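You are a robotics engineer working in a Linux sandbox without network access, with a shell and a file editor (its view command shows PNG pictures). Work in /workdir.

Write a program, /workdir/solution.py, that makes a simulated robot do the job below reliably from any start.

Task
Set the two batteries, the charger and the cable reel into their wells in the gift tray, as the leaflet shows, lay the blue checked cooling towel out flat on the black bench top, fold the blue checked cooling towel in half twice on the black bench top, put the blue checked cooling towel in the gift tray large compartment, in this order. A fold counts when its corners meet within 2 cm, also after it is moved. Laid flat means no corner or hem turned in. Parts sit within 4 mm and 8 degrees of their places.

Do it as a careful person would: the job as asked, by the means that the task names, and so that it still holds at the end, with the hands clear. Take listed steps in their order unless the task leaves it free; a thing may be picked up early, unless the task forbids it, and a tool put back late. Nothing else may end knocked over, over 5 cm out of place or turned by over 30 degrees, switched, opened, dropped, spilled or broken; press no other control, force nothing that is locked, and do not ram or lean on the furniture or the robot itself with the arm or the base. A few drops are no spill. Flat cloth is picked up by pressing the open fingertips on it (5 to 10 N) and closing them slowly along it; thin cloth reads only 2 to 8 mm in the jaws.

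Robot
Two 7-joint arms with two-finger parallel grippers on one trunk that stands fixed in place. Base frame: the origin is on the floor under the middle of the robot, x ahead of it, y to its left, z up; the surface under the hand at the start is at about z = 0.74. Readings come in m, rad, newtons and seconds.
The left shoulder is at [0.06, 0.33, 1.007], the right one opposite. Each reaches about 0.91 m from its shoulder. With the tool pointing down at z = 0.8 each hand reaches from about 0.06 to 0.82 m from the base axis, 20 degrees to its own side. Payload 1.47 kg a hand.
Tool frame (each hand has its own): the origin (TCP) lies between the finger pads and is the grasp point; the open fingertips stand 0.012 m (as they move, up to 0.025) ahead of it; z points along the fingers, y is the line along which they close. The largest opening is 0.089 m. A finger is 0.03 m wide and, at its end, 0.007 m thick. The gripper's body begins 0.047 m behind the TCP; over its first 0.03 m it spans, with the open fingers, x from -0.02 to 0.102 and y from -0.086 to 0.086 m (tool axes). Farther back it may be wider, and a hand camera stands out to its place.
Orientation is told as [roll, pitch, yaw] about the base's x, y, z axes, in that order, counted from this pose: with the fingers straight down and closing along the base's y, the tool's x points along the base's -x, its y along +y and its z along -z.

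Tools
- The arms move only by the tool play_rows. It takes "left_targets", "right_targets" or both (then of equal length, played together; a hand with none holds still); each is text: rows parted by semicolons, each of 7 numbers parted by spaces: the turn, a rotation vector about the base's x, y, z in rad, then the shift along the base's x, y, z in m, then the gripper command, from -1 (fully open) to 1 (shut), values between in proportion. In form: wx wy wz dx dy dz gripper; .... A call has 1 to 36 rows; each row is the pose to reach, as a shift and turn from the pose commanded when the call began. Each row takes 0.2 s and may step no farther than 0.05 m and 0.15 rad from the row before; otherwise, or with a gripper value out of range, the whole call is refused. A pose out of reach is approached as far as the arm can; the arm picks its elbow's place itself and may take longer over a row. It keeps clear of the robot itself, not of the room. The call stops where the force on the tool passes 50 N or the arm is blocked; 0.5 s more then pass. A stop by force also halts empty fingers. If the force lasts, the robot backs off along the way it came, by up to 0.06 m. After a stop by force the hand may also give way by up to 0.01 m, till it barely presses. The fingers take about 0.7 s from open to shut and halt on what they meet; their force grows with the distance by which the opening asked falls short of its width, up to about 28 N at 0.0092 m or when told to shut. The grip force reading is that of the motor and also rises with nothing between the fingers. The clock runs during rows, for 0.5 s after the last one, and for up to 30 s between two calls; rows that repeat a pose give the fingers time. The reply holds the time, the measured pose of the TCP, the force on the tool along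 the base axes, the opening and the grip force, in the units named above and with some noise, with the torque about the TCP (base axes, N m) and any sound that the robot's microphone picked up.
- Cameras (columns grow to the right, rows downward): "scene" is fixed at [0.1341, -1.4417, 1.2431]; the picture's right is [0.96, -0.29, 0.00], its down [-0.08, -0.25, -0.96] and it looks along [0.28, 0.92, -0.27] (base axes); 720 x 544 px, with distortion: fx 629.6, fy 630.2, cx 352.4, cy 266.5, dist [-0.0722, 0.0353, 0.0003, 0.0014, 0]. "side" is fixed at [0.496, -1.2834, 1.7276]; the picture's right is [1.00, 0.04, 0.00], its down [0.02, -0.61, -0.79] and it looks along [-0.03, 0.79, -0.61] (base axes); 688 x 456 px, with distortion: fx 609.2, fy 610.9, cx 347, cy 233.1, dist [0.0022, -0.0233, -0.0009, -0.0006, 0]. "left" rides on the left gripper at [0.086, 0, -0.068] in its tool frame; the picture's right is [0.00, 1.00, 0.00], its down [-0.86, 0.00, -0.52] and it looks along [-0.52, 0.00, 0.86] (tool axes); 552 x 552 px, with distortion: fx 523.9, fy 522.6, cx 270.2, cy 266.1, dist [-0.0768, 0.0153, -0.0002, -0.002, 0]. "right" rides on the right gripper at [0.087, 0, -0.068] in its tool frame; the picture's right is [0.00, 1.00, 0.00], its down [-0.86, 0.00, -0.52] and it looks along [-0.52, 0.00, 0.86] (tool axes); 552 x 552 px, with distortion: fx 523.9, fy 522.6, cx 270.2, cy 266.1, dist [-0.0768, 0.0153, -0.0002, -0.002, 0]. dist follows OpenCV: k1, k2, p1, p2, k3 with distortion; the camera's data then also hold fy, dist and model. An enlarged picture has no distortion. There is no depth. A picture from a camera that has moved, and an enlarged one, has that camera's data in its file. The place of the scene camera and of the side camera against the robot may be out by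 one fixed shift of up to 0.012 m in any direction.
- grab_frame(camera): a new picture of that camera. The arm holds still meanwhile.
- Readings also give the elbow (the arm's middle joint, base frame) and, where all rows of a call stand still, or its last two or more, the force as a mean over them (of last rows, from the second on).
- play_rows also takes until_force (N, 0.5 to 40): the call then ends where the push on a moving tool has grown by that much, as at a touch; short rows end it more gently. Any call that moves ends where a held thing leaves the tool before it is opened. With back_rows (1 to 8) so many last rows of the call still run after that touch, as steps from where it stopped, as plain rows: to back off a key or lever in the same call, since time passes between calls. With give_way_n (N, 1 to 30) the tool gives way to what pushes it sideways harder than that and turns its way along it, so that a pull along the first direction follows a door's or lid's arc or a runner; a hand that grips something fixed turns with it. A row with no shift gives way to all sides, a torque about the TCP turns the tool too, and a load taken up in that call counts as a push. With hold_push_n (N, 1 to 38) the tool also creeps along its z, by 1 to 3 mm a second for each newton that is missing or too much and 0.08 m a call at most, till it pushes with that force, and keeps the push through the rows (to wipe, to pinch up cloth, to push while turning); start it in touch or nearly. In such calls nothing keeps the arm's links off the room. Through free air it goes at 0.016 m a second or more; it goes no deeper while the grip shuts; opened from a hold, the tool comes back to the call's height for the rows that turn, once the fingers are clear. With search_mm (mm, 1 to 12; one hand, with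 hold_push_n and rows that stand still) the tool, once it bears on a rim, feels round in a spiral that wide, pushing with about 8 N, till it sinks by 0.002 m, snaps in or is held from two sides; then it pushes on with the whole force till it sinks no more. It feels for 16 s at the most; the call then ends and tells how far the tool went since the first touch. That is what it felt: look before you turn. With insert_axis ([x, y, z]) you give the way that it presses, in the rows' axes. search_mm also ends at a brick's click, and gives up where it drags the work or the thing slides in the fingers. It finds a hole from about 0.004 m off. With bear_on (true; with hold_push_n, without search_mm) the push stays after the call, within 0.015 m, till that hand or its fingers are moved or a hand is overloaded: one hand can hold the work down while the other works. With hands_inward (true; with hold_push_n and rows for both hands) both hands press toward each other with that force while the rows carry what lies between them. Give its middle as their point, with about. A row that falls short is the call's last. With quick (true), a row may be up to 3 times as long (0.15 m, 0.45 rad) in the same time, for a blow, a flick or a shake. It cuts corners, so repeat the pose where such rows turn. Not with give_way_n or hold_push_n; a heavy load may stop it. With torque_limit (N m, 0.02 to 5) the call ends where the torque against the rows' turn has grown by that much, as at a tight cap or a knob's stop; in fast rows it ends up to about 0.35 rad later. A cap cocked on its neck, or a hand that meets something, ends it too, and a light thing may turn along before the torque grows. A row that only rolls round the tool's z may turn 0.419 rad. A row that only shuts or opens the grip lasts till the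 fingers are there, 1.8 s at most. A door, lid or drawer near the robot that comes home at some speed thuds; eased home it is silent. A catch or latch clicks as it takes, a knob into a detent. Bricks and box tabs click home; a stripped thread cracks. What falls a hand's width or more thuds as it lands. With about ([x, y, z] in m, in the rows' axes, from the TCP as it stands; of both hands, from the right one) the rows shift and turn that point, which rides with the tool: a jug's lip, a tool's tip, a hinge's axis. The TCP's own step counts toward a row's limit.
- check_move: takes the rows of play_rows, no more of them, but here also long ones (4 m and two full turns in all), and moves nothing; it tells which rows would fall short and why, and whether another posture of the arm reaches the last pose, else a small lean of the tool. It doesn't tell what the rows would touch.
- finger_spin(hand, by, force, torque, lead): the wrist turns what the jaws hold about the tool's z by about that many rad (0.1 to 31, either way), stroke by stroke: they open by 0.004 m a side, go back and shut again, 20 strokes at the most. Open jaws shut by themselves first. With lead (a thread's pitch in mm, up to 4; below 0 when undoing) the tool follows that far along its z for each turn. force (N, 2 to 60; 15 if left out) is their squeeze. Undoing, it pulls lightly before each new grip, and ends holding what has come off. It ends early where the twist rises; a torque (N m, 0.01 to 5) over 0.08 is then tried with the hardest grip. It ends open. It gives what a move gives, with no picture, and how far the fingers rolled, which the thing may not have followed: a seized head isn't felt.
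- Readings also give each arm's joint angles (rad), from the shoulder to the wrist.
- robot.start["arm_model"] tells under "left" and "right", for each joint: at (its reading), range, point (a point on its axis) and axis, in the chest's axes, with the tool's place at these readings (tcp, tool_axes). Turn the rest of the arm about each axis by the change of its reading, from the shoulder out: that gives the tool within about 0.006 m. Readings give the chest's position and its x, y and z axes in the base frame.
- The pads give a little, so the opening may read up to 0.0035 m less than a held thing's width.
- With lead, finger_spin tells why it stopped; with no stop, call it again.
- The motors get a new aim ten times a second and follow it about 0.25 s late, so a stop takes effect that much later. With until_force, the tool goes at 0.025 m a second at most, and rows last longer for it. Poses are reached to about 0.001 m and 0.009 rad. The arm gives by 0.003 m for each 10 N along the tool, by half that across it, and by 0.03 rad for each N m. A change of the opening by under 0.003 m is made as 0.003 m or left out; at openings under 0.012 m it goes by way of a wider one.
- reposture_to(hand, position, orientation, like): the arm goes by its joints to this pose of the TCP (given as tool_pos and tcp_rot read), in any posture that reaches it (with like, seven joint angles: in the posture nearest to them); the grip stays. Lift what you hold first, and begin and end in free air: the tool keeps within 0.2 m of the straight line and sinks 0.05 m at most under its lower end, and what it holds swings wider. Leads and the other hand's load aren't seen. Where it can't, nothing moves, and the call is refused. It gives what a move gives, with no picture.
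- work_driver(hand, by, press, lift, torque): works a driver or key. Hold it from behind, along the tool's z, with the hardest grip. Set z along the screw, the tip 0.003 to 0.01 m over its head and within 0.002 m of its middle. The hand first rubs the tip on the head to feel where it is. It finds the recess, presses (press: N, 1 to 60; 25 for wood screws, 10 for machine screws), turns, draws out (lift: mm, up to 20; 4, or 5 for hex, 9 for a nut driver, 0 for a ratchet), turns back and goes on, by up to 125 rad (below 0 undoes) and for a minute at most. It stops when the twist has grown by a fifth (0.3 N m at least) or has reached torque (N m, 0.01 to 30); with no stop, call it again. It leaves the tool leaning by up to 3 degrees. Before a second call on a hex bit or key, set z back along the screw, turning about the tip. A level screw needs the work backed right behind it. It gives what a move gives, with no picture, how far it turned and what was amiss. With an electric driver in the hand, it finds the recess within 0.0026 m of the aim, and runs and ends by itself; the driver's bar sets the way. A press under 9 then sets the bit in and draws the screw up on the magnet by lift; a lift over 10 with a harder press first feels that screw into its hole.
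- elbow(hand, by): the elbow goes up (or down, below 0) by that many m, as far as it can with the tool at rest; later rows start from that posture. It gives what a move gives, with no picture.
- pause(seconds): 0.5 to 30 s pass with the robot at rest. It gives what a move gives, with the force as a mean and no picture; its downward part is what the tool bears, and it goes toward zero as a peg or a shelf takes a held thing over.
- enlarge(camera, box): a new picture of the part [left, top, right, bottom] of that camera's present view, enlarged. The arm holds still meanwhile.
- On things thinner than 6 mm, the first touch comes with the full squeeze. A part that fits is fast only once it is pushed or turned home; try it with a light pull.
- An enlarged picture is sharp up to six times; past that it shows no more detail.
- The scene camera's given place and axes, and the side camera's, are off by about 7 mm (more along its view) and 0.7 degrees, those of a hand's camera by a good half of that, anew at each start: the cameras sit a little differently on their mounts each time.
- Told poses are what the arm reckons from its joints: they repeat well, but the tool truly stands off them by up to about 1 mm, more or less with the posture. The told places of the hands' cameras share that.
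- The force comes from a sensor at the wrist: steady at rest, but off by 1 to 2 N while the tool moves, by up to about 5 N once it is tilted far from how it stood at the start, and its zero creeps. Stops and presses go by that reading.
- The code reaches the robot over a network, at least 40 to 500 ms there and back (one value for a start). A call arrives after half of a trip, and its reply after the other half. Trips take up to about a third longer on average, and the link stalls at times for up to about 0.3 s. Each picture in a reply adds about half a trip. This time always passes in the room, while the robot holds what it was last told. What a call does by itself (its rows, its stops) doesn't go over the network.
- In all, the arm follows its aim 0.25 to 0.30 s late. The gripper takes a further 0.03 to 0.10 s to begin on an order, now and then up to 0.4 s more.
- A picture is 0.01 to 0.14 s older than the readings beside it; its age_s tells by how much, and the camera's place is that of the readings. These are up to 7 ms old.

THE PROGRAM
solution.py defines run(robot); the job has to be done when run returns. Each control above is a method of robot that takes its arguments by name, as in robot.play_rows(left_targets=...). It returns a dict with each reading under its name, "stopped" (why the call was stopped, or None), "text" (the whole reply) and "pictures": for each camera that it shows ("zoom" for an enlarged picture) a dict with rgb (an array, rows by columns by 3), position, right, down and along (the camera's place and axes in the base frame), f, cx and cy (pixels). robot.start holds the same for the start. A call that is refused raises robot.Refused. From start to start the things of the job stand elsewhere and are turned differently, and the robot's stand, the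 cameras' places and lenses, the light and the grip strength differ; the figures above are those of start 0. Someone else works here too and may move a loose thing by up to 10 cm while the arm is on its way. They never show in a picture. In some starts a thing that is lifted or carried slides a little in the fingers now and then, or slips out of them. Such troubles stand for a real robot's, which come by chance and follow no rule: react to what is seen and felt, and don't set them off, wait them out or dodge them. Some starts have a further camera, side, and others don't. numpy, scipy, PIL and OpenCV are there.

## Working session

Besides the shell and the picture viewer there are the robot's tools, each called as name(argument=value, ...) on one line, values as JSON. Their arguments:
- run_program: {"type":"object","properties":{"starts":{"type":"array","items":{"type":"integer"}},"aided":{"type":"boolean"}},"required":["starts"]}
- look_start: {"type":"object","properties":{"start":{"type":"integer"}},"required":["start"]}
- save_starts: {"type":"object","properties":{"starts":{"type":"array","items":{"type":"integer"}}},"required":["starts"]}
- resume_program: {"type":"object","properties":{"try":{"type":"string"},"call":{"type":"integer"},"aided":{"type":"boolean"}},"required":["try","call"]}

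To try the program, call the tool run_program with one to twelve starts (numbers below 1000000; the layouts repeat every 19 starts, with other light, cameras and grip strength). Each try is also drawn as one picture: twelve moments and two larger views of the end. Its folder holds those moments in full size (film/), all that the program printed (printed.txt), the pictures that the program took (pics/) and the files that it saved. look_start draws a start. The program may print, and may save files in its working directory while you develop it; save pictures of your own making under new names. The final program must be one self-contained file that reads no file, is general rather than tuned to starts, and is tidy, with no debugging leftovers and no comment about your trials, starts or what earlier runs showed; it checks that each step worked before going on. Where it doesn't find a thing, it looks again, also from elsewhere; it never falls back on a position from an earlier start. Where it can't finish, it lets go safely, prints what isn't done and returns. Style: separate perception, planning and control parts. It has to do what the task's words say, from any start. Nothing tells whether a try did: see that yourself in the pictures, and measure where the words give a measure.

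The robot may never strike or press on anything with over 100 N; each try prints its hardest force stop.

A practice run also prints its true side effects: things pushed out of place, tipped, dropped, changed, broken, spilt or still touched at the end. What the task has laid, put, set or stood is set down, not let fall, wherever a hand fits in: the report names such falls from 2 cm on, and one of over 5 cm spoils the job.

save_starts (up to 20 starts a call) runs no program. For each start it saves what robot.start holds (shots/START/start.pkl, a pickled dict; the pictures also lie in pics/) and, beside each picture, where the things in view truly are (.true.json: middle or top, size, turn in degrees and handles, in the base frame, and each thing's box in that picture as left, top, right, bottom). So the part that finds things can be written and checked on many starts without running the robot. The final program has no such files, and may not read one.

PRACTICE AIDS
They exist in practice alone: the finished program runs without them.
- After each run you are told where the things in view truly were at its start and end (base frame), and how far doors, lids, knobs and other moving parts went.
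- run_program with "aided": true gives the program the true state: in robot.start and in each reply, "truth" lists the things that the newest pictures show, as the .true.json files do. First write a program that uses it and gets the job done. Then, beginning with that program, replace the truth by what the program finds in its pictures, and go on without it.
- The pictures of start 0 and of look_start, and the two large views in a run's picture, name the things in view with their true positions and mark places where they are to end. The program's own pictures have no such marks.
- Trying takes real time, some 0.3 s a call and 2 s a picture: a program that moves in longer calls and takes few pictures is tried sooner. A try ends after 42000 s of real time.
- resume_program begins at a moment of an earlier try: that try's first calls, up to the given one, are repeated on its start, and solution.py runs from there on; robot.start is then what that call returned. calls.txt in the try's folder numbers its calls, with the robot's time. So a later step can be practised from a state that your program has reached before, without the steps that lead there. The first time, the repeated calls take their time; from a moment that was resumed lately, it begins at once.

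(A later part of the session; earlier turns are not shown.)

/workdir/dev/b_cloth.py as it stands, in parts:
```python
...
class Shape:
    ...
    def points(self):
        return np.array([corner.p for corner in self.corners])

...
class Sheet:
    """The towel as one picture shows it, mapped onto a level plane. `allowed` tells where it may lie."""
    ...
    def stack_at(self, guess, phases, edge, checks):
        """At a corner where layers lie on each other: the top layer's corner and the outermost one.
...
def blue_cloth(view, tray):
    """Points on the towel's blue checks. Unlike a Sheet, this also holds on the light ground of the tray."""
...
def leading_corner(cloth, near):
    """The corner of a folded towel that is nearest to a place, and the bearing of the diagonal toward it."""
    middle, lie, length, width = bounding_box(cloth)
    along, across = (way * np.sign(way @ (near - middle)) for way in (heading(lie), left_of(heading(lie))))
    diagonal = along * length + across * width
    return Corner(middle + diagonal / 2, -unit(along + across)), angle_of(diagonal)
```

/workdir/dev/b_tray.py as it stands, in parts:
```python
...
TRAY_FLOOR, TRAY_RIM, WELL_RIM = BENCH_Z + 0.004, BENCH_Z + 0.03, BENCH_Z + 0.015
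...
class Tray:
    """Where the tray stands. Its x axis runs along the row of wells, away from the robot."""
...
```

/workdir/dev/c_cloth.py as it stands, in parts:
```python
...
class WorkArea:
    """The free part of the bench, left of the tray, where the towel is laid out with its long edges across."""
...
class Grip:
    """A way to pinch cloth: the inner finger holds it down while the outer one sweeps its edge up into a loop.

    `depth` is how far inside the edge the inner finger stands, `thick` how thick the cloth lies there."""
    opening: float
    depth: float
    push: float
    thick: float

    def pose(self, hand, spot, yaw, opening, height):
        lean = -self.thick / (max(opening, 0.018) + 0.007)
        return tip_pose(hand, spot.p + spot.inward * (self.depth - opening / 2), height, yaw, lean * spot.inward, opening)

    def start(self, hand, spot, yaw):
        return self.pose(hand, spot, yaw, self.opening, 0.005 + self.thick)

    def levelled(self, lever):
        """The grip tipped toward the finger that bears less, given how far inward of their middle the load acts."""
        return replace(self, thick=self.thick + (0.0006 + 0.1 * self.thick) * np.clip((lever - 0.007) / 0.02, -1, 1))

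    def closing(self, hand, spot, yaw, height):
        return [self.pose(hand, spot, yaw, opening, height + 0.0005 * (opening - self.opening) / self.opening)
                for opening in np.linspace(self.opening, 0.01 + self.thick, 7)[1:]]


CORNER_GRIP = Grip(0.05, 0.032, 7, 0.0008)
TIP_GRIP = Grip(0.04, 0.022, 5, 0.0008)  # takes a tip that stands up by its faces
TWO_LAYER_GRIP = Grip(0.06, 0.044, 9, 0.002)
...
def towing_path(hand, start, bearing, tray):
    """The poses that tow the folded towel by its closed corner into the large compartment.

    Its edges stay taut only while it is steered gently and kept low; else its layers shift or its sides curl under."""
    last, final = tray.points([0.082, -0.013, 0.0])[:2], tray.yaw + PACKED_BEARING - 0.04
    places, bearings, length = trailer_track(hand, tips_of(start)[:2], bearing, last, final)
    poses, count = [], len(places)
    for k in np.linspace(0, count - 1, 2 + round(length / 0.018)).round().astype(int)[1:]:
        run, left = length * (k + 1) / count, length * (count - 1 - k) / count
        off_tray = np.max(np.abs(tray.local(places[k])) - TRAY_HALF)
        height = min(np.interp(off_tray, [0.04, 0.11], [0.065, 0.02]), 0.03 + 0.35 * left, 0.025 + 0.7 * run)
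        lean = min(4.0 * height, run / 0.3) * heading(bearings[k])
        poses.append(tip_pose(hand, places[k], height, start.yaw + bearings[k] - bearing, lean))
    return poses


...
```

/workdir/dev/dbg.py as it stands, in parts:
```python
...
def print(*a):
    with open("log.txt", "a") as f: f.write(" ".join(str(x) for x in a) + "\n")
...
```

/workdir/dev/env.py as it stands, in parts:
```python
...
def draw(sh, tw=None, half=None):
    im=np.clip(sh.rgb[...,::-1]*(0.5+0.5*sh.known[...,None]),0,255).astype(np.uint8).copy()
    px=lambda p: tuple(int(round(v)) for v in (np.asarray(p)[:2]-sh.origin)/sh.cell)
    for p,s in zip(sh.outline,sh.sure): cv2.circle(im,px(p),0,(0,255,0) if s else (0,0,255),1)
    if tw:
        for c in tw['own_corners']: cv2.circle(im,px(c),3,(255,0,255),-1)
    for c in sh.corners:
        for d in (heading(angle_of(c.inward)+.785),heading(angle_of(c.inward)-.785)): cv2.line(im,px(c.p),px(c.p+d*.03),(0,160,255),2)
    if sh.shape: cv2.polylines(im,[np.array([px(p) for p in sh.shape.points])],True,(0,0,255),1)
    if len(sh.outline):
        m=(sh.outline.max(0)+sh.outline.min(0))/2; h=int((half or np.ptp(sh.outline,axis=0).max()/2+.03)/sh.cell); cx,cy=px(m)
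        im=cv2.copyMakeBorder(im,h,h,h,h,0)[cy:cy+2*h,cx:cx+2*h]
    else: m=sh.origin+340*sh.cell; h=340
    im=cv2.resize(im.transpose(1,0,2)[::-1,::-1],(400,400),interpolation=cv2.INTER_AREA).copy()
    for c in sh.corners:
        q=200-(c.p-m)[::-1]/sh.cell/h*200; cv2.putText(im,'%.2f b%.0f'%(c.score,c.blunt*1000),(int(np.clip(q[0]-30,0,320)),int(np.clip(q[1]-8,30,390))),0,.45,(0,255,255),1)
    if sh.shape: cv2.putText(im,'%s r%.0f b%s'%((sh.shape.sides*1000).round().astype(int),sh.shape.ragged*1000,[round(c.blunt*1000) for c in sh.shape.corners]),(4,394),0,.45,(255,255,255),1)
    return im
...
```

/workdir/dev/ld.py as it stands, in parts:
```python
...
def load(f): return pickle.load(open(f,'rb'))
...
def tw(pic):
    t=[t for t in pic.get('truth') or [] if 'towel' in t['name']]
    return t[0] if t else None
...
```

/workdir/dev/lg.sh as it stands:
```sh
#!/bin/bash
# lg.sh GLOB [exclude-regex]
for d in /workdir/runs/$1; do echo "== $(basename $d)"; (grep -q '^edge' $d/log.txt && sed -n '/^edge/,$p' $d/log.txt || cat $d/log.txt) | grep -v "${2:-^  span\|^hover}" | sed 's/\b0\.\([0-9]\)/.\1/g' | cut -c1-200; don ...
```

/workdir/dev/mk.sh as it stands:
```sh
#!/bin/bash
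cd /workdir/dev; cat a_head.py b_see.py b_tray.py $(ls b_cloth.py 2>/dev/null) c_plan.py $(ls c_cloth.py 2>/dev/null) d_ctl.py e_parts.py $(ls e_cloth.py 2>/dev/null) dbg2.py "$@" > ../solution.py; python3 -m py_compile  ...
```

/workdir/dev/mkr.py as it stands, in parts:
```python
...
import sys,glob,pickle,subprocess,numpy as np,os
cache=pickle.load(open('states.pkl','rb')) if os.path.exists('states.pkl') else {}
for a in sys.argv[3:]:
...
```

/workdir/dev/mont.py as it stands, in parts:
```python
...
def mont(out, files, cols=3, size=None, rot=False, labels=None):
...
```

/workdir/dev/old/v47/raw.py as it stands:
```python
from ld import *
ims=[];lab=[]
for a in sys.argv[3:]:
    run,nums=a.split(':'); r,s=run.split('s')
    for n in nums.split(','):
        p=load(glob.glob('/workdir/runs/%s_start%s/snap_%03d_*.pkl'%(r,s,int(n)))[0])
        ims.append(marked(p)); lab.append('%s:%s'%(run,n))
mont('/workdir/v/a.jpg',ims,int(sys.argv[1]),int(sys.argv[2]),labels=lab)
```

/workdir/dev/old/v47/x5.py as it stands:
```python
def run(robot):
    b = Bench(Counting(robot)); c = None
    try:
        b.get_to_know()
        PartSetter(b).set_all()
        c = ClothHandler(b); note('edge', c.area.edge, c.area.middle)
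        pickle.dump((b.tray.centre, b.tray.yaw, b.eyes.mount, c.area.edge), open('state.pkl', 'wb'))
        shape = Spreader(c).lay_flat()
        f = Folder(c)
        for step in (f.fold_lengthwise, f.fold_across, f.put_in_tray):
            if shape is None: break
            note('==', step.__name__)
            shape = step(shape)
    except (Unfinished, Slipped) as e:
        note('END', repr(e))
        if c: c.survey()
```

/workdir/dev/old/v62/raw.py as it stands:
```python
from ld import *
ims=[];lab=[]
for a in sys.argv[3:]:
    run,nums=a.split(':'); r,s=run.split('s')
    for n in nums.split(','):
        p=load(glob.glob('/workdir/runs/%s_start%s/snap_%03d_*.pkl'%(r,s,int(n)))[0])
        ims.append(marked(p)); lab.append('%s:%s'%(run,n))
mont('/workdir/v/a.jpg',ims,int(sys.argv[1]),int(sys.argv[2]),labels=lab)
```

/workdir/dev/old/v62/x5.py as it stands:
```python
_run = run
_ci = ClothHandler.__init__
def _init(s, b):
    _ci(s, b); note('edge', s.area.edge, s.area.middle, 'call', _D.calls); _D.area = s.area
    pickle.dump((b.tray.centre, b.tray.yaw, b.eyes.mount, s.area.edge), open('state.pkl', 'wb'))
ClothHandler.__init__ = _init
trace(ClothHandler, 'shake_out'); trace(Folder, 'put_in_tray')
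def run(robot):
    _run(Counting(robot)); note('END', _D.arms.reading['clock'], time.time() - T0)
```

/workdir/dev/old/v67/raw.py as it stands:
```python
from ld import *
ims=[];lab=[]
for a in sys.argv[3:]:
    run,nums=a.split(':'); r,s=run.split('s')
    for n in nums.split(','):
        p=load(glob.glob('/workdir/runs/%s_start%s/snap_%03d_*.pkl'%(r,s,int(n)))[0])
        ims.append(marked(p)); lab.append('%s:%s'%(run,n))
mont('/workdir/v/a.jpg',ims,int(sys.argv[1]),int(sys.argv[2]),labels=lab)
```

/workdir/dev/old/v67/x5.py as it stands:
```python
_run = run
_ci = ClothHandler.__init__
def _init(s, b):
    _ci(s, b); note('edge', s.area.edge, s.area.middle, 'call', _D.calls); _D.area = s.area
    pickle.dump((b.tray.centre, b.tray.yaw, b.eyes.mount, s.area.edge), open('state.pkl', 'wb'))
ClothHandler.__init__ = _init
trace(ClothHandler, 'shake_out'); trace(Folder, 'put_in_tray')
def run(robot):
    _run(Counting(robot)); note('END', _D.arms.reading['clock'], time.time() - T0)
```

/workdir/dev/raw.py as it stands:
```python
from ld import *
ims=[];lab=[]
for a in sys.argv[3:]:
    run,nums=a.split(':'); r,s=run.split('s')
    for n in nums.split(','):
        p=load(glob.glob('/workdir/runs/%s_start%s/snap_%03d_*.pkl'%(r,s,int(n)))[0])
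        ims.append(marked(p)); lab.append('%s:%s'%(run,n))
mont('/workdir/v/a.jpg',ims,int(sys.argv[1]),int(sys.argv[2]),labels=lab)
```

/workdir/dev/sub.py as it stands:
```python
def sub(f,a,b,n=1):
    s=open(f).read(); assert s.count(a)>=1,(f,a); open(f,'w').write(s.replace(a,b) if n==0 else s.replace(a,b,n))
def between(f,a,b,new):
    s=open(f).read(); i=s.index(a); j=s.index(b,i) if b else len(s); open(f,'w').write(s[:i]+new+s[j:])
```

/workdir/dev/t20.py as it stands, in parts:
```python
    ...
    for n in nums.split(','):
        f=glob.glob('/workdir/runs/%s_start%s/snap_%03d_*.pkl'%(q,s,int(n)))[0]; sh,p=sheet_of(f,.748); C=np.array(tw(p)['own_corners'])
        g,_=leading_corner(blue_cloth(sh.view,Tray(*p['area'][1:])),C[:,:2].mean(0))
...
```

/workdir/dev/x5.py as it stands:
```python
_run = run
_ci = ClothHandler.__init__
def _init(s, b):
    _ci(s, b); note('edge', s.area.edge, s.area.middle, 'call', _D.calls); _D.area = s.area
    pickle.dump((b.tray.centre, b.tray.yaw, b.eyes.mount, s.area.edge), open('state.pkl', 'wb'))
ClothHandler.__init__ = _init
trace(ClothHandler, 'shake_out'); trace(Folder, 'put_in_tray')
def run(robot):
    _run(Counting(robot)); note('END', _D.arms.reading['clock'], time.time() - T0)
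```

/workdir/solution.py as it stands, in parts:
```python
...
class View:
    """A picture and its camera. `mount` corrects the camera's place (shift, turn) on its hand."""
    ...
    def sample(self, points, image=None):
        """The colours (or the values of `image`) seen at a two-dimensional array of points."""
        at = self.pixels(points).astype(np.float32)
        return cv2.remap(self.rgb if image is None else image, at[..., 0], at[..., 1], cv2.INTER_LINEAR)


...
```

View /workdir/v/a.jpg

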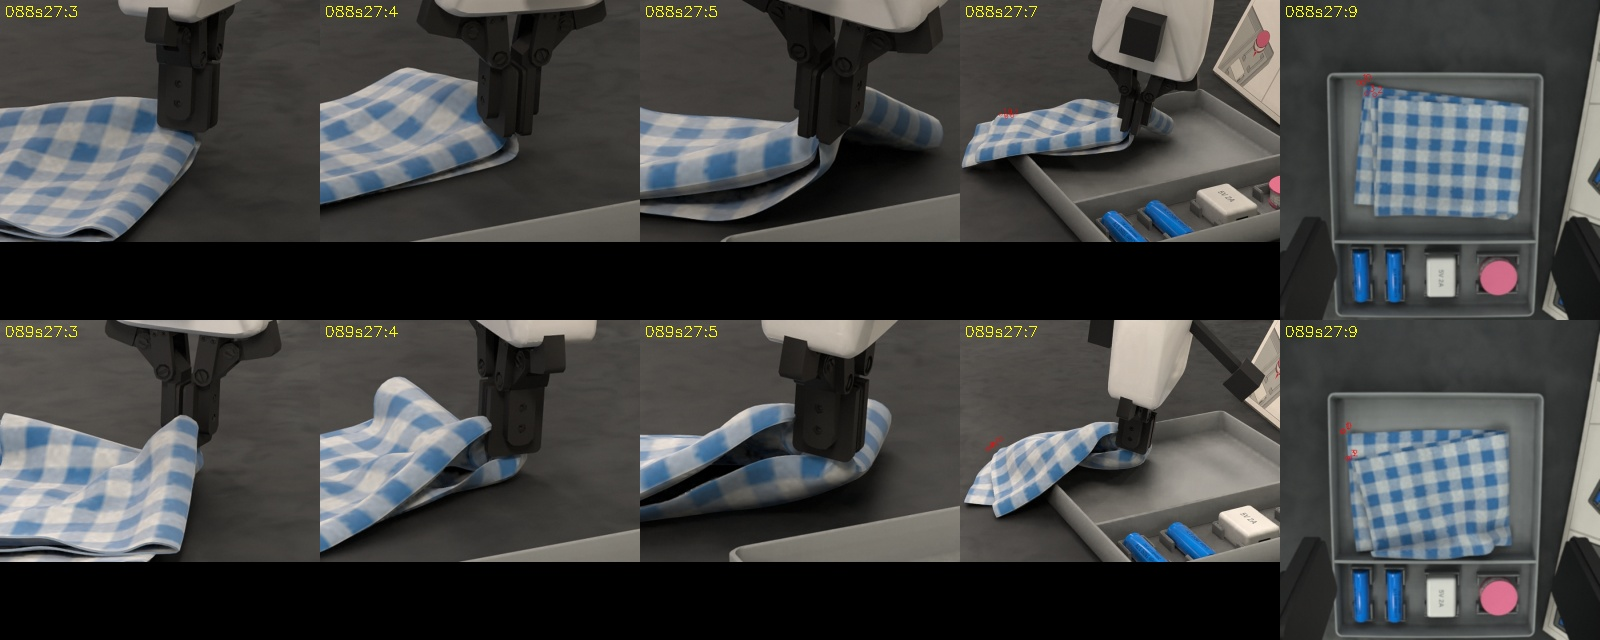

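```bash
cd /workdir/dev && cat > /tmp/p.py <<'EOF'
from sub import *
sub('c_cloth.py', '''    `depth` is how far inside the edge the inner finger stands, `thick` how thick the cloth lies there."""''', '''    `depth` is how far inside the edge the inner finger stands, `thick` how thick the cloth lies there,
    and `slide` how far that finger first pushes the top layers on."""''')
sub('c_cloth.py', '''    thick: float

''', '''    thick: float
    slide: float = 0.0

''')
between('c_cloth.py', '    def closing(', 'CORNER_GRIP = ', '''    def closing(self, hand, spot, yaw, height):
        return [self.pose(hand, replace(spot, p=spot.p + self.slide * min(1.0, 2 * share) * spot.inward), yaw, opening,
                          height + 0.0005 * (opening - self.opening) / self.opening)
                for share, opening in np.linspace([0.0, self.opening], [1.0, 0.01 + self.thick], 7)[1:]]


''')
EOF
PYTHONPATH=. python3 /tmp/p.py; python3 mkr.py x23.py 'grip=dict(slide=.012,depth=.034)'
```

```text
(no output)
```

resume_program(try="074_start27", call=346, aided=true)

```text
start 27: the program ran to its end; ended at 647 s after 39 calls; force stops 0; side effects: none; picture: runs/090_start27/film.png
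truly, at the start (base frame, m): gift battery middle [0.387, -0.179, 0.749], turned 14.0 degrees; gift battery middle [0.445, 0.004, 0.749], turned -126.0 degrees; charger middle [0.369, -0.394, 0.751], turned 27.0 degrees; cable reel middle [0.524, -0.04, 0.749], turned -97.0 degrees; blue checked cooling towel middle [0.635, 0.386, 0.756], its own corners [[0.574, 0.431, 0.741], [0.522, 0.37, 0.741], [0.751, 0.408, 0.742], [0.757, 0.475, 0.741]], 30% lying open; black bench top top [0.67, -0.02, 0.74], turned 90.0 degrees; gift tray large compartment top [0.56, -0.291, 0.744], turned -90.0 degrees; gift tray middle [0.56, -0.34, 0.755], turned -90.0 degrees
truly, at the end (base frame, m): gift battery middle [0.508, -0.441, 0.754], turned 0.0 degrees; gift battery middle [0.466, -0.441, 0.753], turned 0.0 degrees; charger middle [0.568, -0.439, 0.755], turned -90.0 degrees; cable reel middle [0.64, -0.441, 0.753], turned -99.0 degrees; blue checked cooling towel middle [0.568, -0.302, 0.747], its own corners [[0.473, -0.234, 0.75], [0.47, -0.235, 0.75], [0.475, -0.236, 0.757], [0.472, -0.236, 0.756]], 26% lying open; black bench top top [0.67, -0.02, 0.74], turned 90.0 degrees; gift tray large compartment top [0.56, -0.291, 0.744], turned -90.0 degrees; gift tray middle [0.56, -0.34, 0.755], turned -90.0 degrees; leaflet middle [0.832, -0.302, 0.873], turned -99.0 degrees
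```

resume_program(try="073_start22", call=314, aided=true)

```text
start 22: the program ran to its end; ended at 638 s after 38 calls; force stops 0; side effects: none; picture: runs/091_start22/film.png
truly, at the start (base frame, m): gift battery middle [0.286, -0.175, 0.749], turned 32.0 degrees; gift battery middle [0.322, -0.037, 0.749], turned 176.0 degrees; charger middle [0.314, -0.354, 0.751], turned 91.0 degrees; cable reel middle [0.31, 0.077, 0.749], turned -21.0 degrees; blue checked cooling towel middle [0.591, 0.446, 0.757], its own corners [[0.529, 0.506, 0.741], [0.492, 0.44, 0.741], [0.719, 0.453, 0.742], [0.753, 0.472, 0.741]], 29% lying open; black bench top top [0.62, 0.13, 0.74], turned 90.0 degrees; gift tray large compartment top [0.51, -0.141, 0.744], turned -90.0 degrees; gift tray middle [0.51, -0.19, 0.755], turned -90.0 degrees
truly, at the end (base frame, m): gift battery middle [0.458, -0.29, 0.753], turned 0.0 degrees; gift battery middle [0.416, -0.291, 0.753], turned 0.0 degrees; charger middle [0.518, -0.29, 0.755], turned -89.0 degrees; cable reel middle [0.59, -0.29, 0.753], turned -56.0 degrees; blue checked cooling towel middle [0.535, -0.137, 0.748], its own corners [[0.459, -0.053, 0.746], [0.453, -0.052, 0.745], [0.463, -0.052, 0.75], [0.447, -0.055, 0.753]], 26% lying open; black bench top top [0.62, 0.13, 0.74], turned 90.0 degrees; gift tray large compartment top [0.51, -0.141, 0.744], turned -90.0 degrees; gift tray middle [0.51, -0.19, 0.755], turned -90.0 degrees; leaflet middle [0.849, -0.127, 0.873], turned -93.0 degrees
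```

```bash
cd /workdir/dev && ./lg.sh '09[01]*' '^hover'; python3 raw.py 5 320 090s27:3,4,5,7,9 091s22:3,4,5,7,9
```

```text
== 090_start27
074s27 {'grip': {'slide': .012, 'depth': .034}}
before 0 0,0,1 7,-5,3 3,0,11 1,-1,10 SPREAD 10
  touch (4.000 3.608 5.750 26.957)
  touch (4.998 3.730 8.870 -13.023)
pinched 6.100
gripped 2 [-116 -162   -3]
lifted 2 0,0,1 7,-4,3 3,3,10 1,0,10 SPREAD 11
towed 3 0,0,4 6,-4,5 4,3,11 2,0,11 SPREAD 10
towed 4 0,0,4 7,-5,5 4,3,10 2,0,10 SPREAD 9
towed 5 0,0,4 7,-4,5 4,3,10 1,0,10 SPREAD 9
towed 6 0,0,4 6,-4,5 4,2,10 2,0,10 SPREAD 9
towed 7 0,0,0 2,-4,0 -3,-4,15 -4,-6,14 SPREAD 16
towed 8 0,0,9 2,-3,9 2,2,16 2,-1,15 SPREAD 9
packed 9 0,0,9 1,-3,9 2,2,16 2,-1,15 SPREAD 9
== 091_start22
073s22 {'grip': {'slide': .012, 'depth': .034}}
before 0 0,0,1 4,-6,0 -4,3,4 4,-14,8 SPREAD 19
  touch (4.000 2.015 4.910 -9.285)
pinched 4.400
gripped 2 [-114 -152  -12]
lifted 2 0,0,1 4,-7,0 -5,3,4 4,-13,8 SPREAD 19
towed 3 0,0,1 4,-7,0 -4,4,4 4,-14,8 SPREAD 19
towed 4 0,0,1 4,-7,0 -5,4,4 3,-13,8 SPREAD 19
towed 5 0,0,1 3,-7,0 -3,4,4 2,-14,8 SPREAD 19
towed 6 0,0,1 3,-8,0 -3,4,5 1,-13,8 SPREAD 18
towed 7 0,0,54 1,-7,55 3,7,60 11,-7,65 SPREAD 17
towed 8 0,0,5 -1,-6,4 -1,4,9 2,-12,12 SPREAD 17
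packed 9 0,0,5 -1,-6,4 -1,4,9 2,-12,12 SPREAD 17
```

View /workdir/v/a.jpg

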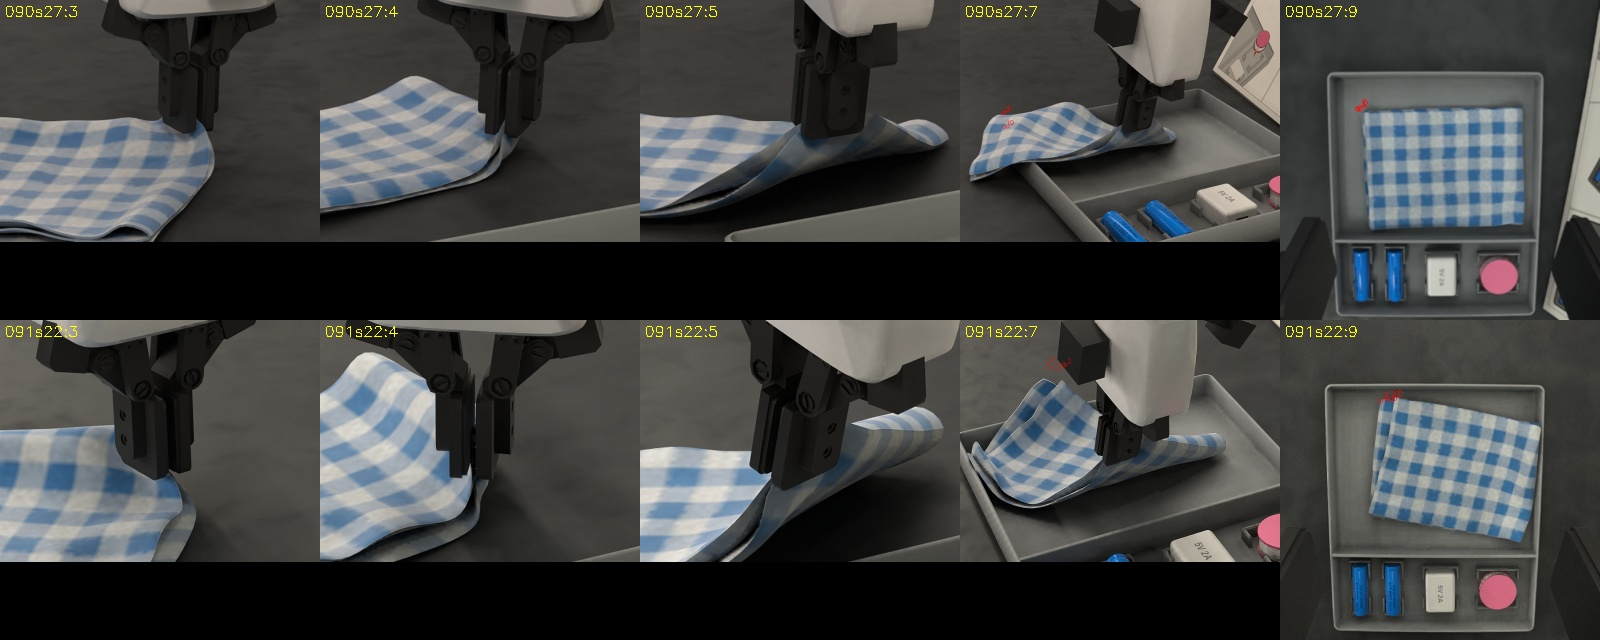

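```bash
cd /workdir/dev && sed -i 's/^FOUR_LAYER_GRIP = .*/FOUR_LAYER_GRIP = Grip(0.056, 0.034, 9, 0.004, slide=0.012)  # without the slide, the lower layers hang slack and lag/; s/tray.points(\[0.082, -0.013, 0.0\])/tray.points([0.078, -0.013, 0.0])/' c_cloth.py && cat t18.py | head -14 && cat > t23.py <<'EOF'
from env import *
import pickle
ims=[];lab=[]
ST={v[0]:v for v in pickle.load(open('states.pkl','rb')).values()}
for a in sys.argv[1:]:
    run,n,src=a.split(':'); r,s=run.split('s')
    p=load(glob.glob('/workdir/runs/%s_start%s/snap_%03d_*.pkl'%(r,s,int(n)))[0]); v=View(p,p['mount']); C=np.array(tw(p)['own_corners'])
    e,c,y=p['area']; tray=Tray(c,y); area=WorkArea(e,tray); ph=np.array(ST[src][6])
    seen=blue_cloth(v,tray); corner,_=leading_corner(seen,tray.points([-.2,.2,0])[:2])
    sh=Sheet(v,functools.partial(area.shows_bench,v),TRAY_FLOOR+.006); top,outer=sh.stack_at(corner,ph[3][::-1],1,3)
    print(run,'top err',((top.p-C[3,:2])*1000).round(),'outer-0',((outer.p-C[0,:2])*1000).round(),'guess-0',((corner.p-C[0,:2])*1000).round())
    N=400;half=.06; g=(np.arange(N)-N/2)*2*half/N; c=C.mean(0)+[.02,-.02,0]; X,Y=np.meshgrid(c[0]-g,c[1]-g,indexing='ij')
    im=np.clip(v.sample(np.dstack([X,Y,np.full(X.shape,.75)]))[...,::-1],0,255).astype(np.uint8).copy()
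    px=lambda q:tuple(int(u) for u in ((c[:2]-q[:2])*N/2/half+N/2)[::-1])
    for i,q in enumerate(C): cv2.circle(im,px(q),3,(0,0,255),1); cv2.putText(im,str(i),px(q),0,.4,(0,255,255),1)
    cv2.drawMarker(im,px(top.p),(0,255,0),0,10); cv2.drawMarker(im,px(outer.p),(255,0,255),1,10)
    ims.append(im);lab.append(run)
mont('/workdir/v/a.jpg',ims,4,400,labels=lab)
EOF
python3 t23.py 084s27:7:074s27 085s22:7:073s22 090s27:9:074s27 091s22:9:073s22
```

```text
from env import *
import re
def sheet_of(f,z=CLOTH_Z):
    p=load(f); v=View(p,p['mount']); e,c,y=p['area']; a=WorkArea(e,Tray(c,y))
    return Sheet(v,functools.partial(a.shows_bench,v),z),p
def phases(sh):
    P=sh.shape.points; out=[]
    for a,b in zip(P,np.roll(P,-1,0)):
        u=unit(b-a); L=np.linalg.norm(b-a)
        out.append(np.mean([sh.check_waves(a+u*s,u,left_of(u),.06)[1] for s in np.arange(.03,L-.09,.03)]))
    return np.array(out)
def find(sh,p,first,second,ph1,ph2,skip=.03):
    for _ in range(2):
        w=sh.check_waves(p+skip*(first+second),first,second,.06)*np.exp(-2j*math.pi*skip/CHECK)
084s27 top err [12.  5.] outer-0 [-4.  2.] guess-0 [-2.  1.]
085s22 top err [15.  7.] outer-0 [-12.   1.] guess-0 [-8. -1.]
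090s27 top err [3. 1.] outer-0 [-2.  2.] guess-0 [-1.  2.]
091s22 top err [14.  3.] outer-0 [-11.   4.] guess-0 [-10.   0.]
```

View /workdir/v/a.jpg

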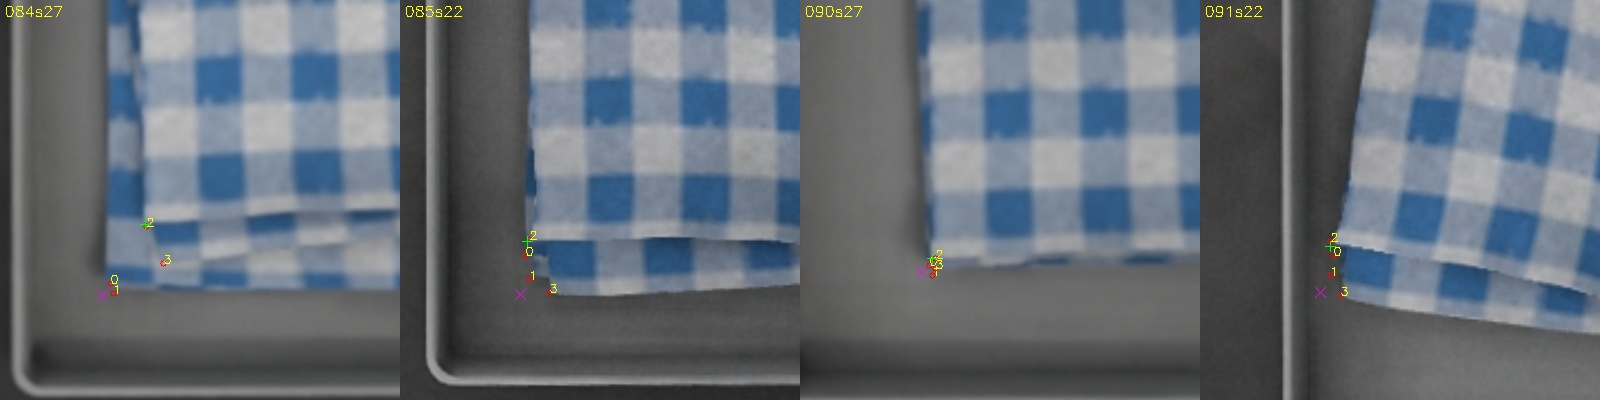

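```bash
cd /workdir/dev && ./mk.sh x5.py
```

```text
(no output)
```

run_program(starts=[31,32,33,34,35,36], aided=true)

```text
start 31: the program ran to its end; ended at 1166 s after 610 calls; force stops 0; side effects: none; picture: runs/092_start31/film.png
truly, at the start (base frame, m): gift battery middle [0.34, -0.268, 0.749], turned 11.0 degrees; gift battery middle [0.418, -0.079, 0.749], turned -89.0 degrees; charger middle [0.367, -0.394, 0.751], turned -54.0 degrees; cable reel middle [0.383, 0.064, 0.749], turned 15.0 degrees; blue checked cooling towel middle [0.627, 0.29, 0.757], its own corners [[0.604, 0.367, 0.741], [0.526, 0.345, 0.741], [0.735, 0.192, 0.741], [0.791, 0.271, 0.741]], 30% lying open; black bench top top [0.67, 0.03, 0.74], turned 90.0 degrees; gift tray large compartment top [0.56, -0.241, 0.744], turned -90.0 degrees; gift tray middle [0.56, -0.29, 0.755], turned -90.0 degrees; leaflet middle [0.831, -0.193, 0.873], turned -83.0 degrees
truly, at the end (base frame, m): gift battery middle [0.507, -0.389, 0.753], turned 0.0 degrees; gift battery middle [0.467, -0.389, 0.754], turned 0.0 degrees; charger middle [0.568, -0.389, 0.755], turned -90.0 degrees; cable reel middle [0.641, -0.39, 0.753], turned 1.0 degrees; blue checked cooling towel middle [0.573, -0.245, 0.748], its own corners [[0.482, -0.168, 0.75], [0.482, -0.167, 0.748], [0.487, -0.169, 0.756], [0.489, -0.169, 0.754]], 26% lying open; black bench top top [0.67, 0.03, 0.74], turned 90.0 degrees; gift tray large compartment top [0.56, -0.241, 0.744], turned -90.0 degrees

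start 32: the program ran to its end; ended at 1010 s after 507 calls; force stops 0; side effects: none; picture: runs/092_start32/film.png
truly, at the start (base frame, m): gift battery middle [0.45, 0.07, 0.749], turned -116.0 degrees; gift battery middle [0.34, 0.154, 0.749], turned 25.0 degrees; charger middle [0.344, -0.428, 0.751], turned 5.0 degrees; cable reel middle [0.528, 0.107, 0.749], turned 87.0 degrees; blue checked cooling towel middle [0.49, 0.427, 0.756], its own corners [[0.427, 0.487, 0.741], [0.39, 0.432, 0.741], [0.615, 0.399, 0.741], [0.609, 0.526, 0.741]], 31% lying open; black bench top top [0.62, 0.08, 0.74], turned 90.0 degrees; gift tray large compartment top [0.51, -0.191, 0.744], turned -90.0 degrees; gift tray middle [0.51, -0.24, 0.755], turned -90.0 degrees; leaflet middle [0.777, -0.198, 0.873], turned -87.0 degrees
truly, at the end (base frame, m): gift battery middle [0.415, -0.341, 0.754], turned 0.0 degrees; gift battery middle [0.458, -0.341, 0.754], turned 0.0 degrees; charger middle [0.519, -0.339, 0.755], turned -90.0 degrees; cable reel middle [0.59, -0.34, 0.753], turned 86.0 degrees; blue checked cooling towel middle [0.519, -0.19, 0.749], its own corners [[0.41, -0.124, 0.75], [0.421, -0.127, 0.755], [0.43, -0.117, 0.745], [0.437, -0.118, 0.748]], 26% lying open; black bench top top [0.62, 0.08, 0.74], turned 90.0 degrees; gift tray large compartment top [0.51, -0.191, 0.744], turned -90.0 degrees

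start 33: the program ran to its end; ended at 1239 s after 670 calls; force stops 0; side effects: none; picture: runs/092_start33/film.png
truly, at the start (base frame, m): gift battery middle [0.526, 0.14, 0.749], turned 128.0 degrees; gift battery middle [0.4, 0.003, 0.749], turned -158.0 degrees; charger middle [0.355, -0.36, 0.751], turned -145.0 degrees; cable reel middle [0.369, -0.113, 0.749], turned -49.0 degrees; blue checked cooling towel middle [0.56, 0.375, 0.76], its own corners [[0.518, 0.443, 0.741], [0.476, 0.4, 0.741], [0.687, 0.356, 0.741], [0.681, 0.423, 0.746]], 24% lying open; black bench top top [0.67, 0.08, 0.74], turned 90.0 degrees; gift tray large compartment top [0.56, -0.191, 0.744], turned -90.0 degrees; gift tray middle [0.56, -0.24, 0.755], turned -90.0 degrees; leaflet middle [0.832, -0.09, 0.873], turned -85.0 degrees
truly, at the end (base frame, m): gift battery middle [0.509, -0.338, 0.754], turned 0.0 degrees; gift battery middle [0.467, -0.339, 0.754], turned 0.0 degrees; charger middle [0.569, -0.339, 0.755], turned -90.0 degrees; cable reel middle [0.64, -0.338, 0.753], turned -147.0 degrees; blue checked cooling towel middle [0.492, 0.188, 0.742], its own corners [[0.342, 0.38, 0.745], [0.623, 0.378, 0.75], [0.644, -0.002, 0.741], [0.359, -0.001, 0.748]], 99% lying open; black bench top top [0.67, 0.08, 0.74], turned 90.0 degrees; gift tray large compartment top [0.56, -0.19, 0.744], turned -90.0 degrees
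Not done: the towel flat, folded twice and into the tray (the towel does not lie flat)

start 34: the program ran to its end; ended at 924 s after 526 calls; force stops 0; side effects: none; picture: runs/092_start34/film.png
truly, at the start (base frame, m): gift battery middle [0.343, 0.1, 0.749], turned -55.0 degrees; gift battery middle [0.302, -0.038, 0.749], turned 140.0 degrees; charger middle [0.329, -0.371, 0.751], turned -19.0 degrees; cable reel middle [0.456, -0.001, 0.749], turned -18.0 degrees; blue checked cooling towel middle [0.605, 0.444, 0.76], its own corners [[0.575, 0.507, 0.741], [0.51, 0.469, 0.741], [0.724, 0.414, 0.741], [0.727, 0.478, 0.745]], 21% lying open; black bench top top [0.62, 0.08, 0.74], turned 90.0 degrees; gift tray large compartment top [0.51, -0.191, 0.744], turned -90.0 degrees; gift tray middle [0.51, -0.24, 0.755], turned -90.0 degrees
truly, at the end (base frame, m): gift battery middle [0.459, -0.341, 0.753], turned 0.0 degrees; gift battery middle [0.417, -0.339, 0.754], turned 0.0 degrees; charger middle [0.519, -0.34, 0.755], turned -90.0 degrees; cable reel middle [0.591, -0.339, 0.753], turned -11.0 degrees; blue checked cooling towel middle [0.486, 0.21, 0.755], its own corners [[0.439, 0.252, 0.743], [0.45, 0.28, 0.742], [0.408, 0.163, 0.748], [0.433, 0.149, 0.741]], 27% lying open; black bench top top [0.62, 0.08, 0.74], turned 90.0 degrees; gift tray large compartment top [0.51, -0.191, 0.744], turned -90.0 degrees
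Not done: the towel flat, folded twice and into the tray (the towel does not lie folded in the tray)

start 35: the program ran to its end; ended at 841 s after 392 calls; force stops 0; side effects: none; picture: runs/092_start35/film.png
truly, at the start (base frame, m): gift battery middle [0.253, -0.196, 0.749], turned 26.0 degrees; gift battery middle [0.277, -0.292, 0.749], turned 13.0 degrees; charger middle [0.273, -0.466, 0.751], turned 10.0 degrees; cable reel middle [0.269, -0.061, 0.749], turned -40.0 degrees; blue checked cooling towel middle [0.467, 0.299, 0.757], its own corners [[0.399, 0.353, 0.741], [0.359, 0.282, 0.741], [0.585, 0.31, 0.752], [0.568, 0.376, 0.741]], 27% lying open; black bench top top [0.57, -0.02, 0.74], turned 90.0 degrees; gift tray large compartment top [0.46, -0.291, 0.744], turned -90.0 degrees; gift tray middle [0.46, -0.34, 0.755], turned -90.0 degrees; leaflet middle [0.747, -0.325, 0.873], turned -80.0 degrees
truly, at the end (base frame, m): gift battery middle [0.367, -0.44, 0.753], turned 0.0 degrees; gift battery middle [0.409, -0.439, 0.754], turned 0.0 degrees; charger middle [0.469, -0.439, 0.755], turned -90.0 degrees; cable reel middle [0.54, -0.44, 0.753], turned -67.0 degrees; blue checked cooling towel middle [0.432, 0.169, 0.742], its own corners [[0.302, 0.376, 0.742], [0.572, 0.345, 0.769], [0.558, -0.024, 0.752], [0.281, -0.017, 0.745]], 96% lying open; black bench top top [0.57, -0.02, 0.74], turned 90.0 degrees; gift tray large compartment top [0.46, -0.291, 0.744], turned -90.0 degrees; gift tray middle [0.46, -0.34, 0.755], turned -90.0 degrees
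Not done: the towel flat, folded twice and into the tray (the towel does not lie folded in the tray)

start 36: the program ran to its end; ended at 1688 s after 889 calls; force stops 0; side effects: none; picture: runs/092_start36/film.png
truly, at the start (base frame, m): gift battery middle [0.255, -0.439, 0.749], turned 149.0 degrees; gift battery middle [0.367, -0.009, 0.749], turned 124.0 degrees; charger middle [0.275, -0.299, 0.751], turned -112.0 degrees; cable reel middle [0.272, -0.08, 0.749], turned -156.0 degrees; blue checked cooling towel middle [0.506, 0.395, 0.759], its own corners [[0.453, 0.452, 0.741], [0.41, 0.387, 0.742], [0.642, 0.377, 0.742], [0.585, 0.5, 0.741]], 27% lying open; black bench top top [0.57, 0.08, 0.74], turned 90.0 degrees; gift tray large compartment top [0.46, -0.191, 0.744], turned -90.0 degrees; gift tray middle [0.46, -0.24, 0.755], turned -90.0 degrees; leaflet middle [0.744, -0.183, 0.873], turned -95.0 degrees
truly, at the end (base frame, m): gift battery middle [0.407, -0.338, 0.753], turned 0.0 degrees; gift battery middle [0.367, -0.338, 0.754], turned 0.0 degrees; charger middle [0.469, -0.341, 0.755], turned -90.0 degrees; cable reel middle [0.54, -0.339, 0.753], turned 124.0 degrees; blue checked cooling towel middle [0.462, -0.192, 0.75], its own corners [[0.367, -0.12, 0.747], [0.37, -0.126, 0.751], [0.367, -0.124, 0.745], [0.371, -0.125, 0.747]], 25% lying open; black bench top top [0.57, 0.08, 0.74], turned 90.0 degrees; gift tray large compartment top [0.46, -0.191, 0.744], turned -90.0 degrees
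```

```bash
cd /workdir/dev && ./lg.sh '092_start3[123]' '^  span\|^hover\|^  touch\|^  press\|^  slid\|^second\|^on top' | sed 's/\[\[.*\]\]//' | cut -c1-170
```

```text
== 092_start31
edge .316 .194 call 124
survey 35 call 134 .303 ([200. 172. 284. 145.] 60 (4 16 21 20)) 23:56,79,0 z0 01:-78,-22,0 z0
first True
pinched 4.700
< trail snap 37 t 265 real 389 None
pinched 2.000
< lay_triangle snap 39 t 306 real 650 True
pinched 2.700
< lay_triangle snap 41 t 358 real 944 True
pinched 2.700
< lay_triangle snap 43 t 409 real 1219 True
survey 43 call 244 .591 None  .600 
pinched 2.700 1.500
< lay_out snap 46 t 480 real 1489 True
survey 46 call 277 .814 ([305. 343. 247. 350.] 29 (10 6 0 32))  .800 
first True
pinched 2.500
< trail snap 48 t 532 real 1614 None
pinched 2.000
< lay_triangle snap 50 t 578 real 1813 True
pinched 2.500
< lay_out snap 52 t 623 real 2048 True
survey 52 call 350 .436 None  .440 
first False
pinched 2.500
< trail snap 54 t 668 real 2208 None
survey 54 call 376 .320 None  .330 
pinched 2.500 3.200
< lay_out snap 57 t 729 real 2484 True
survey 57 call 408 .764 ([217. 381. 238. 401.] 22 (5 7 1 7))  .750 
pinched 2.500 3.200
< lay_out snap 60 t 802 real 2797 True
survey 60 call 441 .993 ([289. 399. 296. 391.] 8 (8 6 8 4))  .980 
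survey 61 call 470 .996 ([290. 397. 295. 393.] 8 (6 4 2 4))  .990 
== fold_lengthwise call 470
pinched 2.000 2.000
survey 64 call 493 .496 ([140. 401. 148. 395.] 5 (2 5 2 4)) 01:4,-2,-6 z13 23:2,4,0 z6
align ([-2  0] 1.420) ([-24   2] 1.413)
survey 65 call 507 .498 ([144. 402. 146. 391.] 5 (2 4 5 0)) 01:18,-8,6 z6 23:3,6,-1 z4
align ([ 0 -1] 1.435) ([30 -7] 1.406)
survey 66 call 520 .497 ([141. 395. 148. 397.] 4 (1 2 0 5)) 01:1,4,-1 z5 23:2,1,1 z5
align ([-2  0] 1.426) ([0 1] 1.421)
== fold_across call 520
pinched 8.800
survey 69 call 540 .261 ([142. 204. 154. 204.] 4 (0 2 0 2)) -5,-7,6 -3,-3,4 6,9,13 2,1,16 SPREAD 20
survey 70 call 565 .258 ([154. 200. 146. 198.] 1 (7 2 0 0)) 1,-7,3 3,-5,2 -9,8,9 4,4,10 SPREAD 18
align ([  8 -14] 1.387)
survey 71 call 574 .247 ([145. 199. 145. 195.] 2 (0 3 0 0)) -2,-3,2 0,-1,1 0,-1,10 1,4,8 SPREAD 10
align ([-3  0] 1.395)
feel [4.361 4.861 3.461]
== tow [.492 .189] .956
pinched 8.000
packed 75 (([ .575 -.249] 3.060 .201 .149) .007) -3,0,9 -3,1,7 2,-1,15 4,-1,13 SPREAD 10
in tray 76 [2 6] 1.427 -3,0,9 -3,1,7 2,-1,15 4,-1,13 SPREAD 10
< put_in_tray snap 77 t 1160 real 3849 True
END 1165.500 3853.359
== 092_start32
edge .268 .230 call 124
survey 35 call 132 .306 None  .310 
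first True
pinched 2.400
< trail snap 37 t 273 real 357 None
pinched 1.300
STOP stopped in row 4 (right hand): the held thing left the tool; the commanded pose is now the measured one 303.800 [.431 .438 .987] [.379 .129 .987]
slipped 2.400 .000
survey 39 call 177 .290 None  .290 
first False
pinched 11.200
< trail snap 41 t 367 real 757 None
survey 41 call 201 .415 None  .410 
first False
pinched 3.200
< trail snap 43 t 419 real 924 None
survey 44 call 228 .516 None  .510 
first True
pinched 1.300
STOP stopped in row 12 (left hand): the held thing left the tool; the commanded pose is now the measured one 460.200 [.397 .258 1.036]
slipped .000
survey 47 call 255 .374 None  .380 
first False
pinched 2.400
< trail snap 49 t 520 real 1126 None
survey 50 call 284 .428 None  .420 
first True
pinched 2.000
< trail snap 52 t 573 real 1289 None
pinched 7.100
< lay_triangle snap 54 t 620 real 1557 True
pinched 2.400
< lay_out snap 56 t 671 real 1764 True
survey 56 call 358 .996 ([293. 394. 295. 392.] 3 (1 10 0 4))  .990 
survey 57 call 371 .998 ([293. 394. 295. 392.] 3 (1 3 0 3))  .990 
== fold_lengthwise call 371
pinched 2.400 2.400
survey 60 call 395 .502 ([143. 396. 149. 397.] 7 (5 1 4 0)) 23:13,9,13 z13 01:13,2,-2 z10
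align ([4 4] 1.446) ([1 6] 1.450)
survey 61 call 409 .503 ([143. 400. 150. 390.] 4 (0 1 5 0)) 23:11,8,3 z3 01:9,0,-3 z10
align ([-1  0] 1.463) ([3 0] 1.432)
== fold_across call 409
pinched 3.600
left behind 63
pinched 3.600
survey 65 call 438 .247 ([147. 186. 150. 196.] 4 (2 0 1 1)) -8,17,14 8,32,15 -5,-32,0 5,-17,3 SPREAD 67
survey 66 call 464 .257 ([147. 203. 144. 204.] 2 (4 0 2 0)) 1,-11,0 2,-6,6 -2,4,0 -1,14,2 SPREAD 25
align ([0 2] 1.426)
feel [3.862 4.961 3.661]
== tow [.441 .205] .939
pinched 3.200
packed 70 (([ .505 -.21 ] .100 .197 .152) -.002) -14,-4,8 -4,-7,14 5,6,4 12,5,7 SPREAD 27
centred 71 (([ .509 -.194] .000 .196 .150) .020) -15,-3,9 -4,-6,14 6,4,4 13,4,7 SPREAD 28
in tray 72 [6 9] 1.391 -15,-3,9 -4,-6,14 6,4,4 13,4,7 SPREAD 28
< put_in_tray snap 73 t 1003 real 2973 True
END 1009.600 2977.754
== 092_start33
edge .316 .194 call 133
survey 38 call 142 .227 None  .240 
first True
pinched 2.800
< trail snap 40 t 275 real 390 None
pinched 2.500
< lay_triangle snap 42 t 322 real 660 True
pinched 2.000
< lay_out snap 44 t 373 real 927 True
survey 44 call 218 .542 None  .550 
first True
pinched 3.100
< trail snap 46 t 422 real 1053 None
pinched 2.500
< lay_triangle snap 48 t 462 real 1240 True
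pinched 3.100
< lay_out snap 50 t 510 real 1492 True
survey 50 call 290 .460 None  .470 
first False
pinched .000
slipped .000
survey 52 call 319 .464 None  .470 
first False
pinched 4.500
< trail snap 54 t 600 real 1729 None
survey 54 call 344 .360 None  .370 
first True
pinched 2.000
STOP stopped in row 14 (left hand): the held thing left the tool; the commanded pose is now the measured one 636.500 [.53  .079 1.027]
slipped .800
survey 56 call 368 .363 None  .380 
first False
pinched 8.100
< trail snap 58 t 692 real 2005 None
survey 58 call 392 .527 None  .520 
first True
pinched 1.700
< trail snap 60 t 735 real 2154 None
pinched 2.800
< lay_triangle snap 62 t 781 real 2364 True
pinched 2.000
< lay_out snap 64 t 829 real 2704 True
survey 64 call 468 .468 None  .480 
first True
pinched 2.500
< trail snap 66 t 874 real 2874 None
pinched 2.500
< lay_triangle snap 68 t 915 real 3062 True
pinched 2.000
< lay_out snap 70 t 965 real 3308 True
survey 70 call 541 1.010 ([291. 387. 296. 413.] 20 (10 1 2 0))  .990 
survey 71 call 554 1.010 ([291. 388. 296. 411.] 20 (8 1 3 0))  .990 
pinched 2.800 2.500
< lay_out snap 74 t 1049 real 3507 True
survey 74 call 583 .981 ([297. 379. 277. 405.] 23 (5 4 0 0))  .950 
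pinched 2.000 2.500
< lay_out snap 77 t 1111 real 3700 True
survey 77 call 612 1.012 ([291. 387. 299. 405.] 25 (4 3 7 0))  .980 
pinched 2.500 2.800
< lay_out snap 80 t 1173 real 3887 True
survey 80 call 644 .997 ([288. 386. 295. 409.] 24 (5 12 0 0))  .980 
pinched 2.500 2.000
< lay_out snap 83 t 1230 real 4057 True
END 1239.300 4065.370
```

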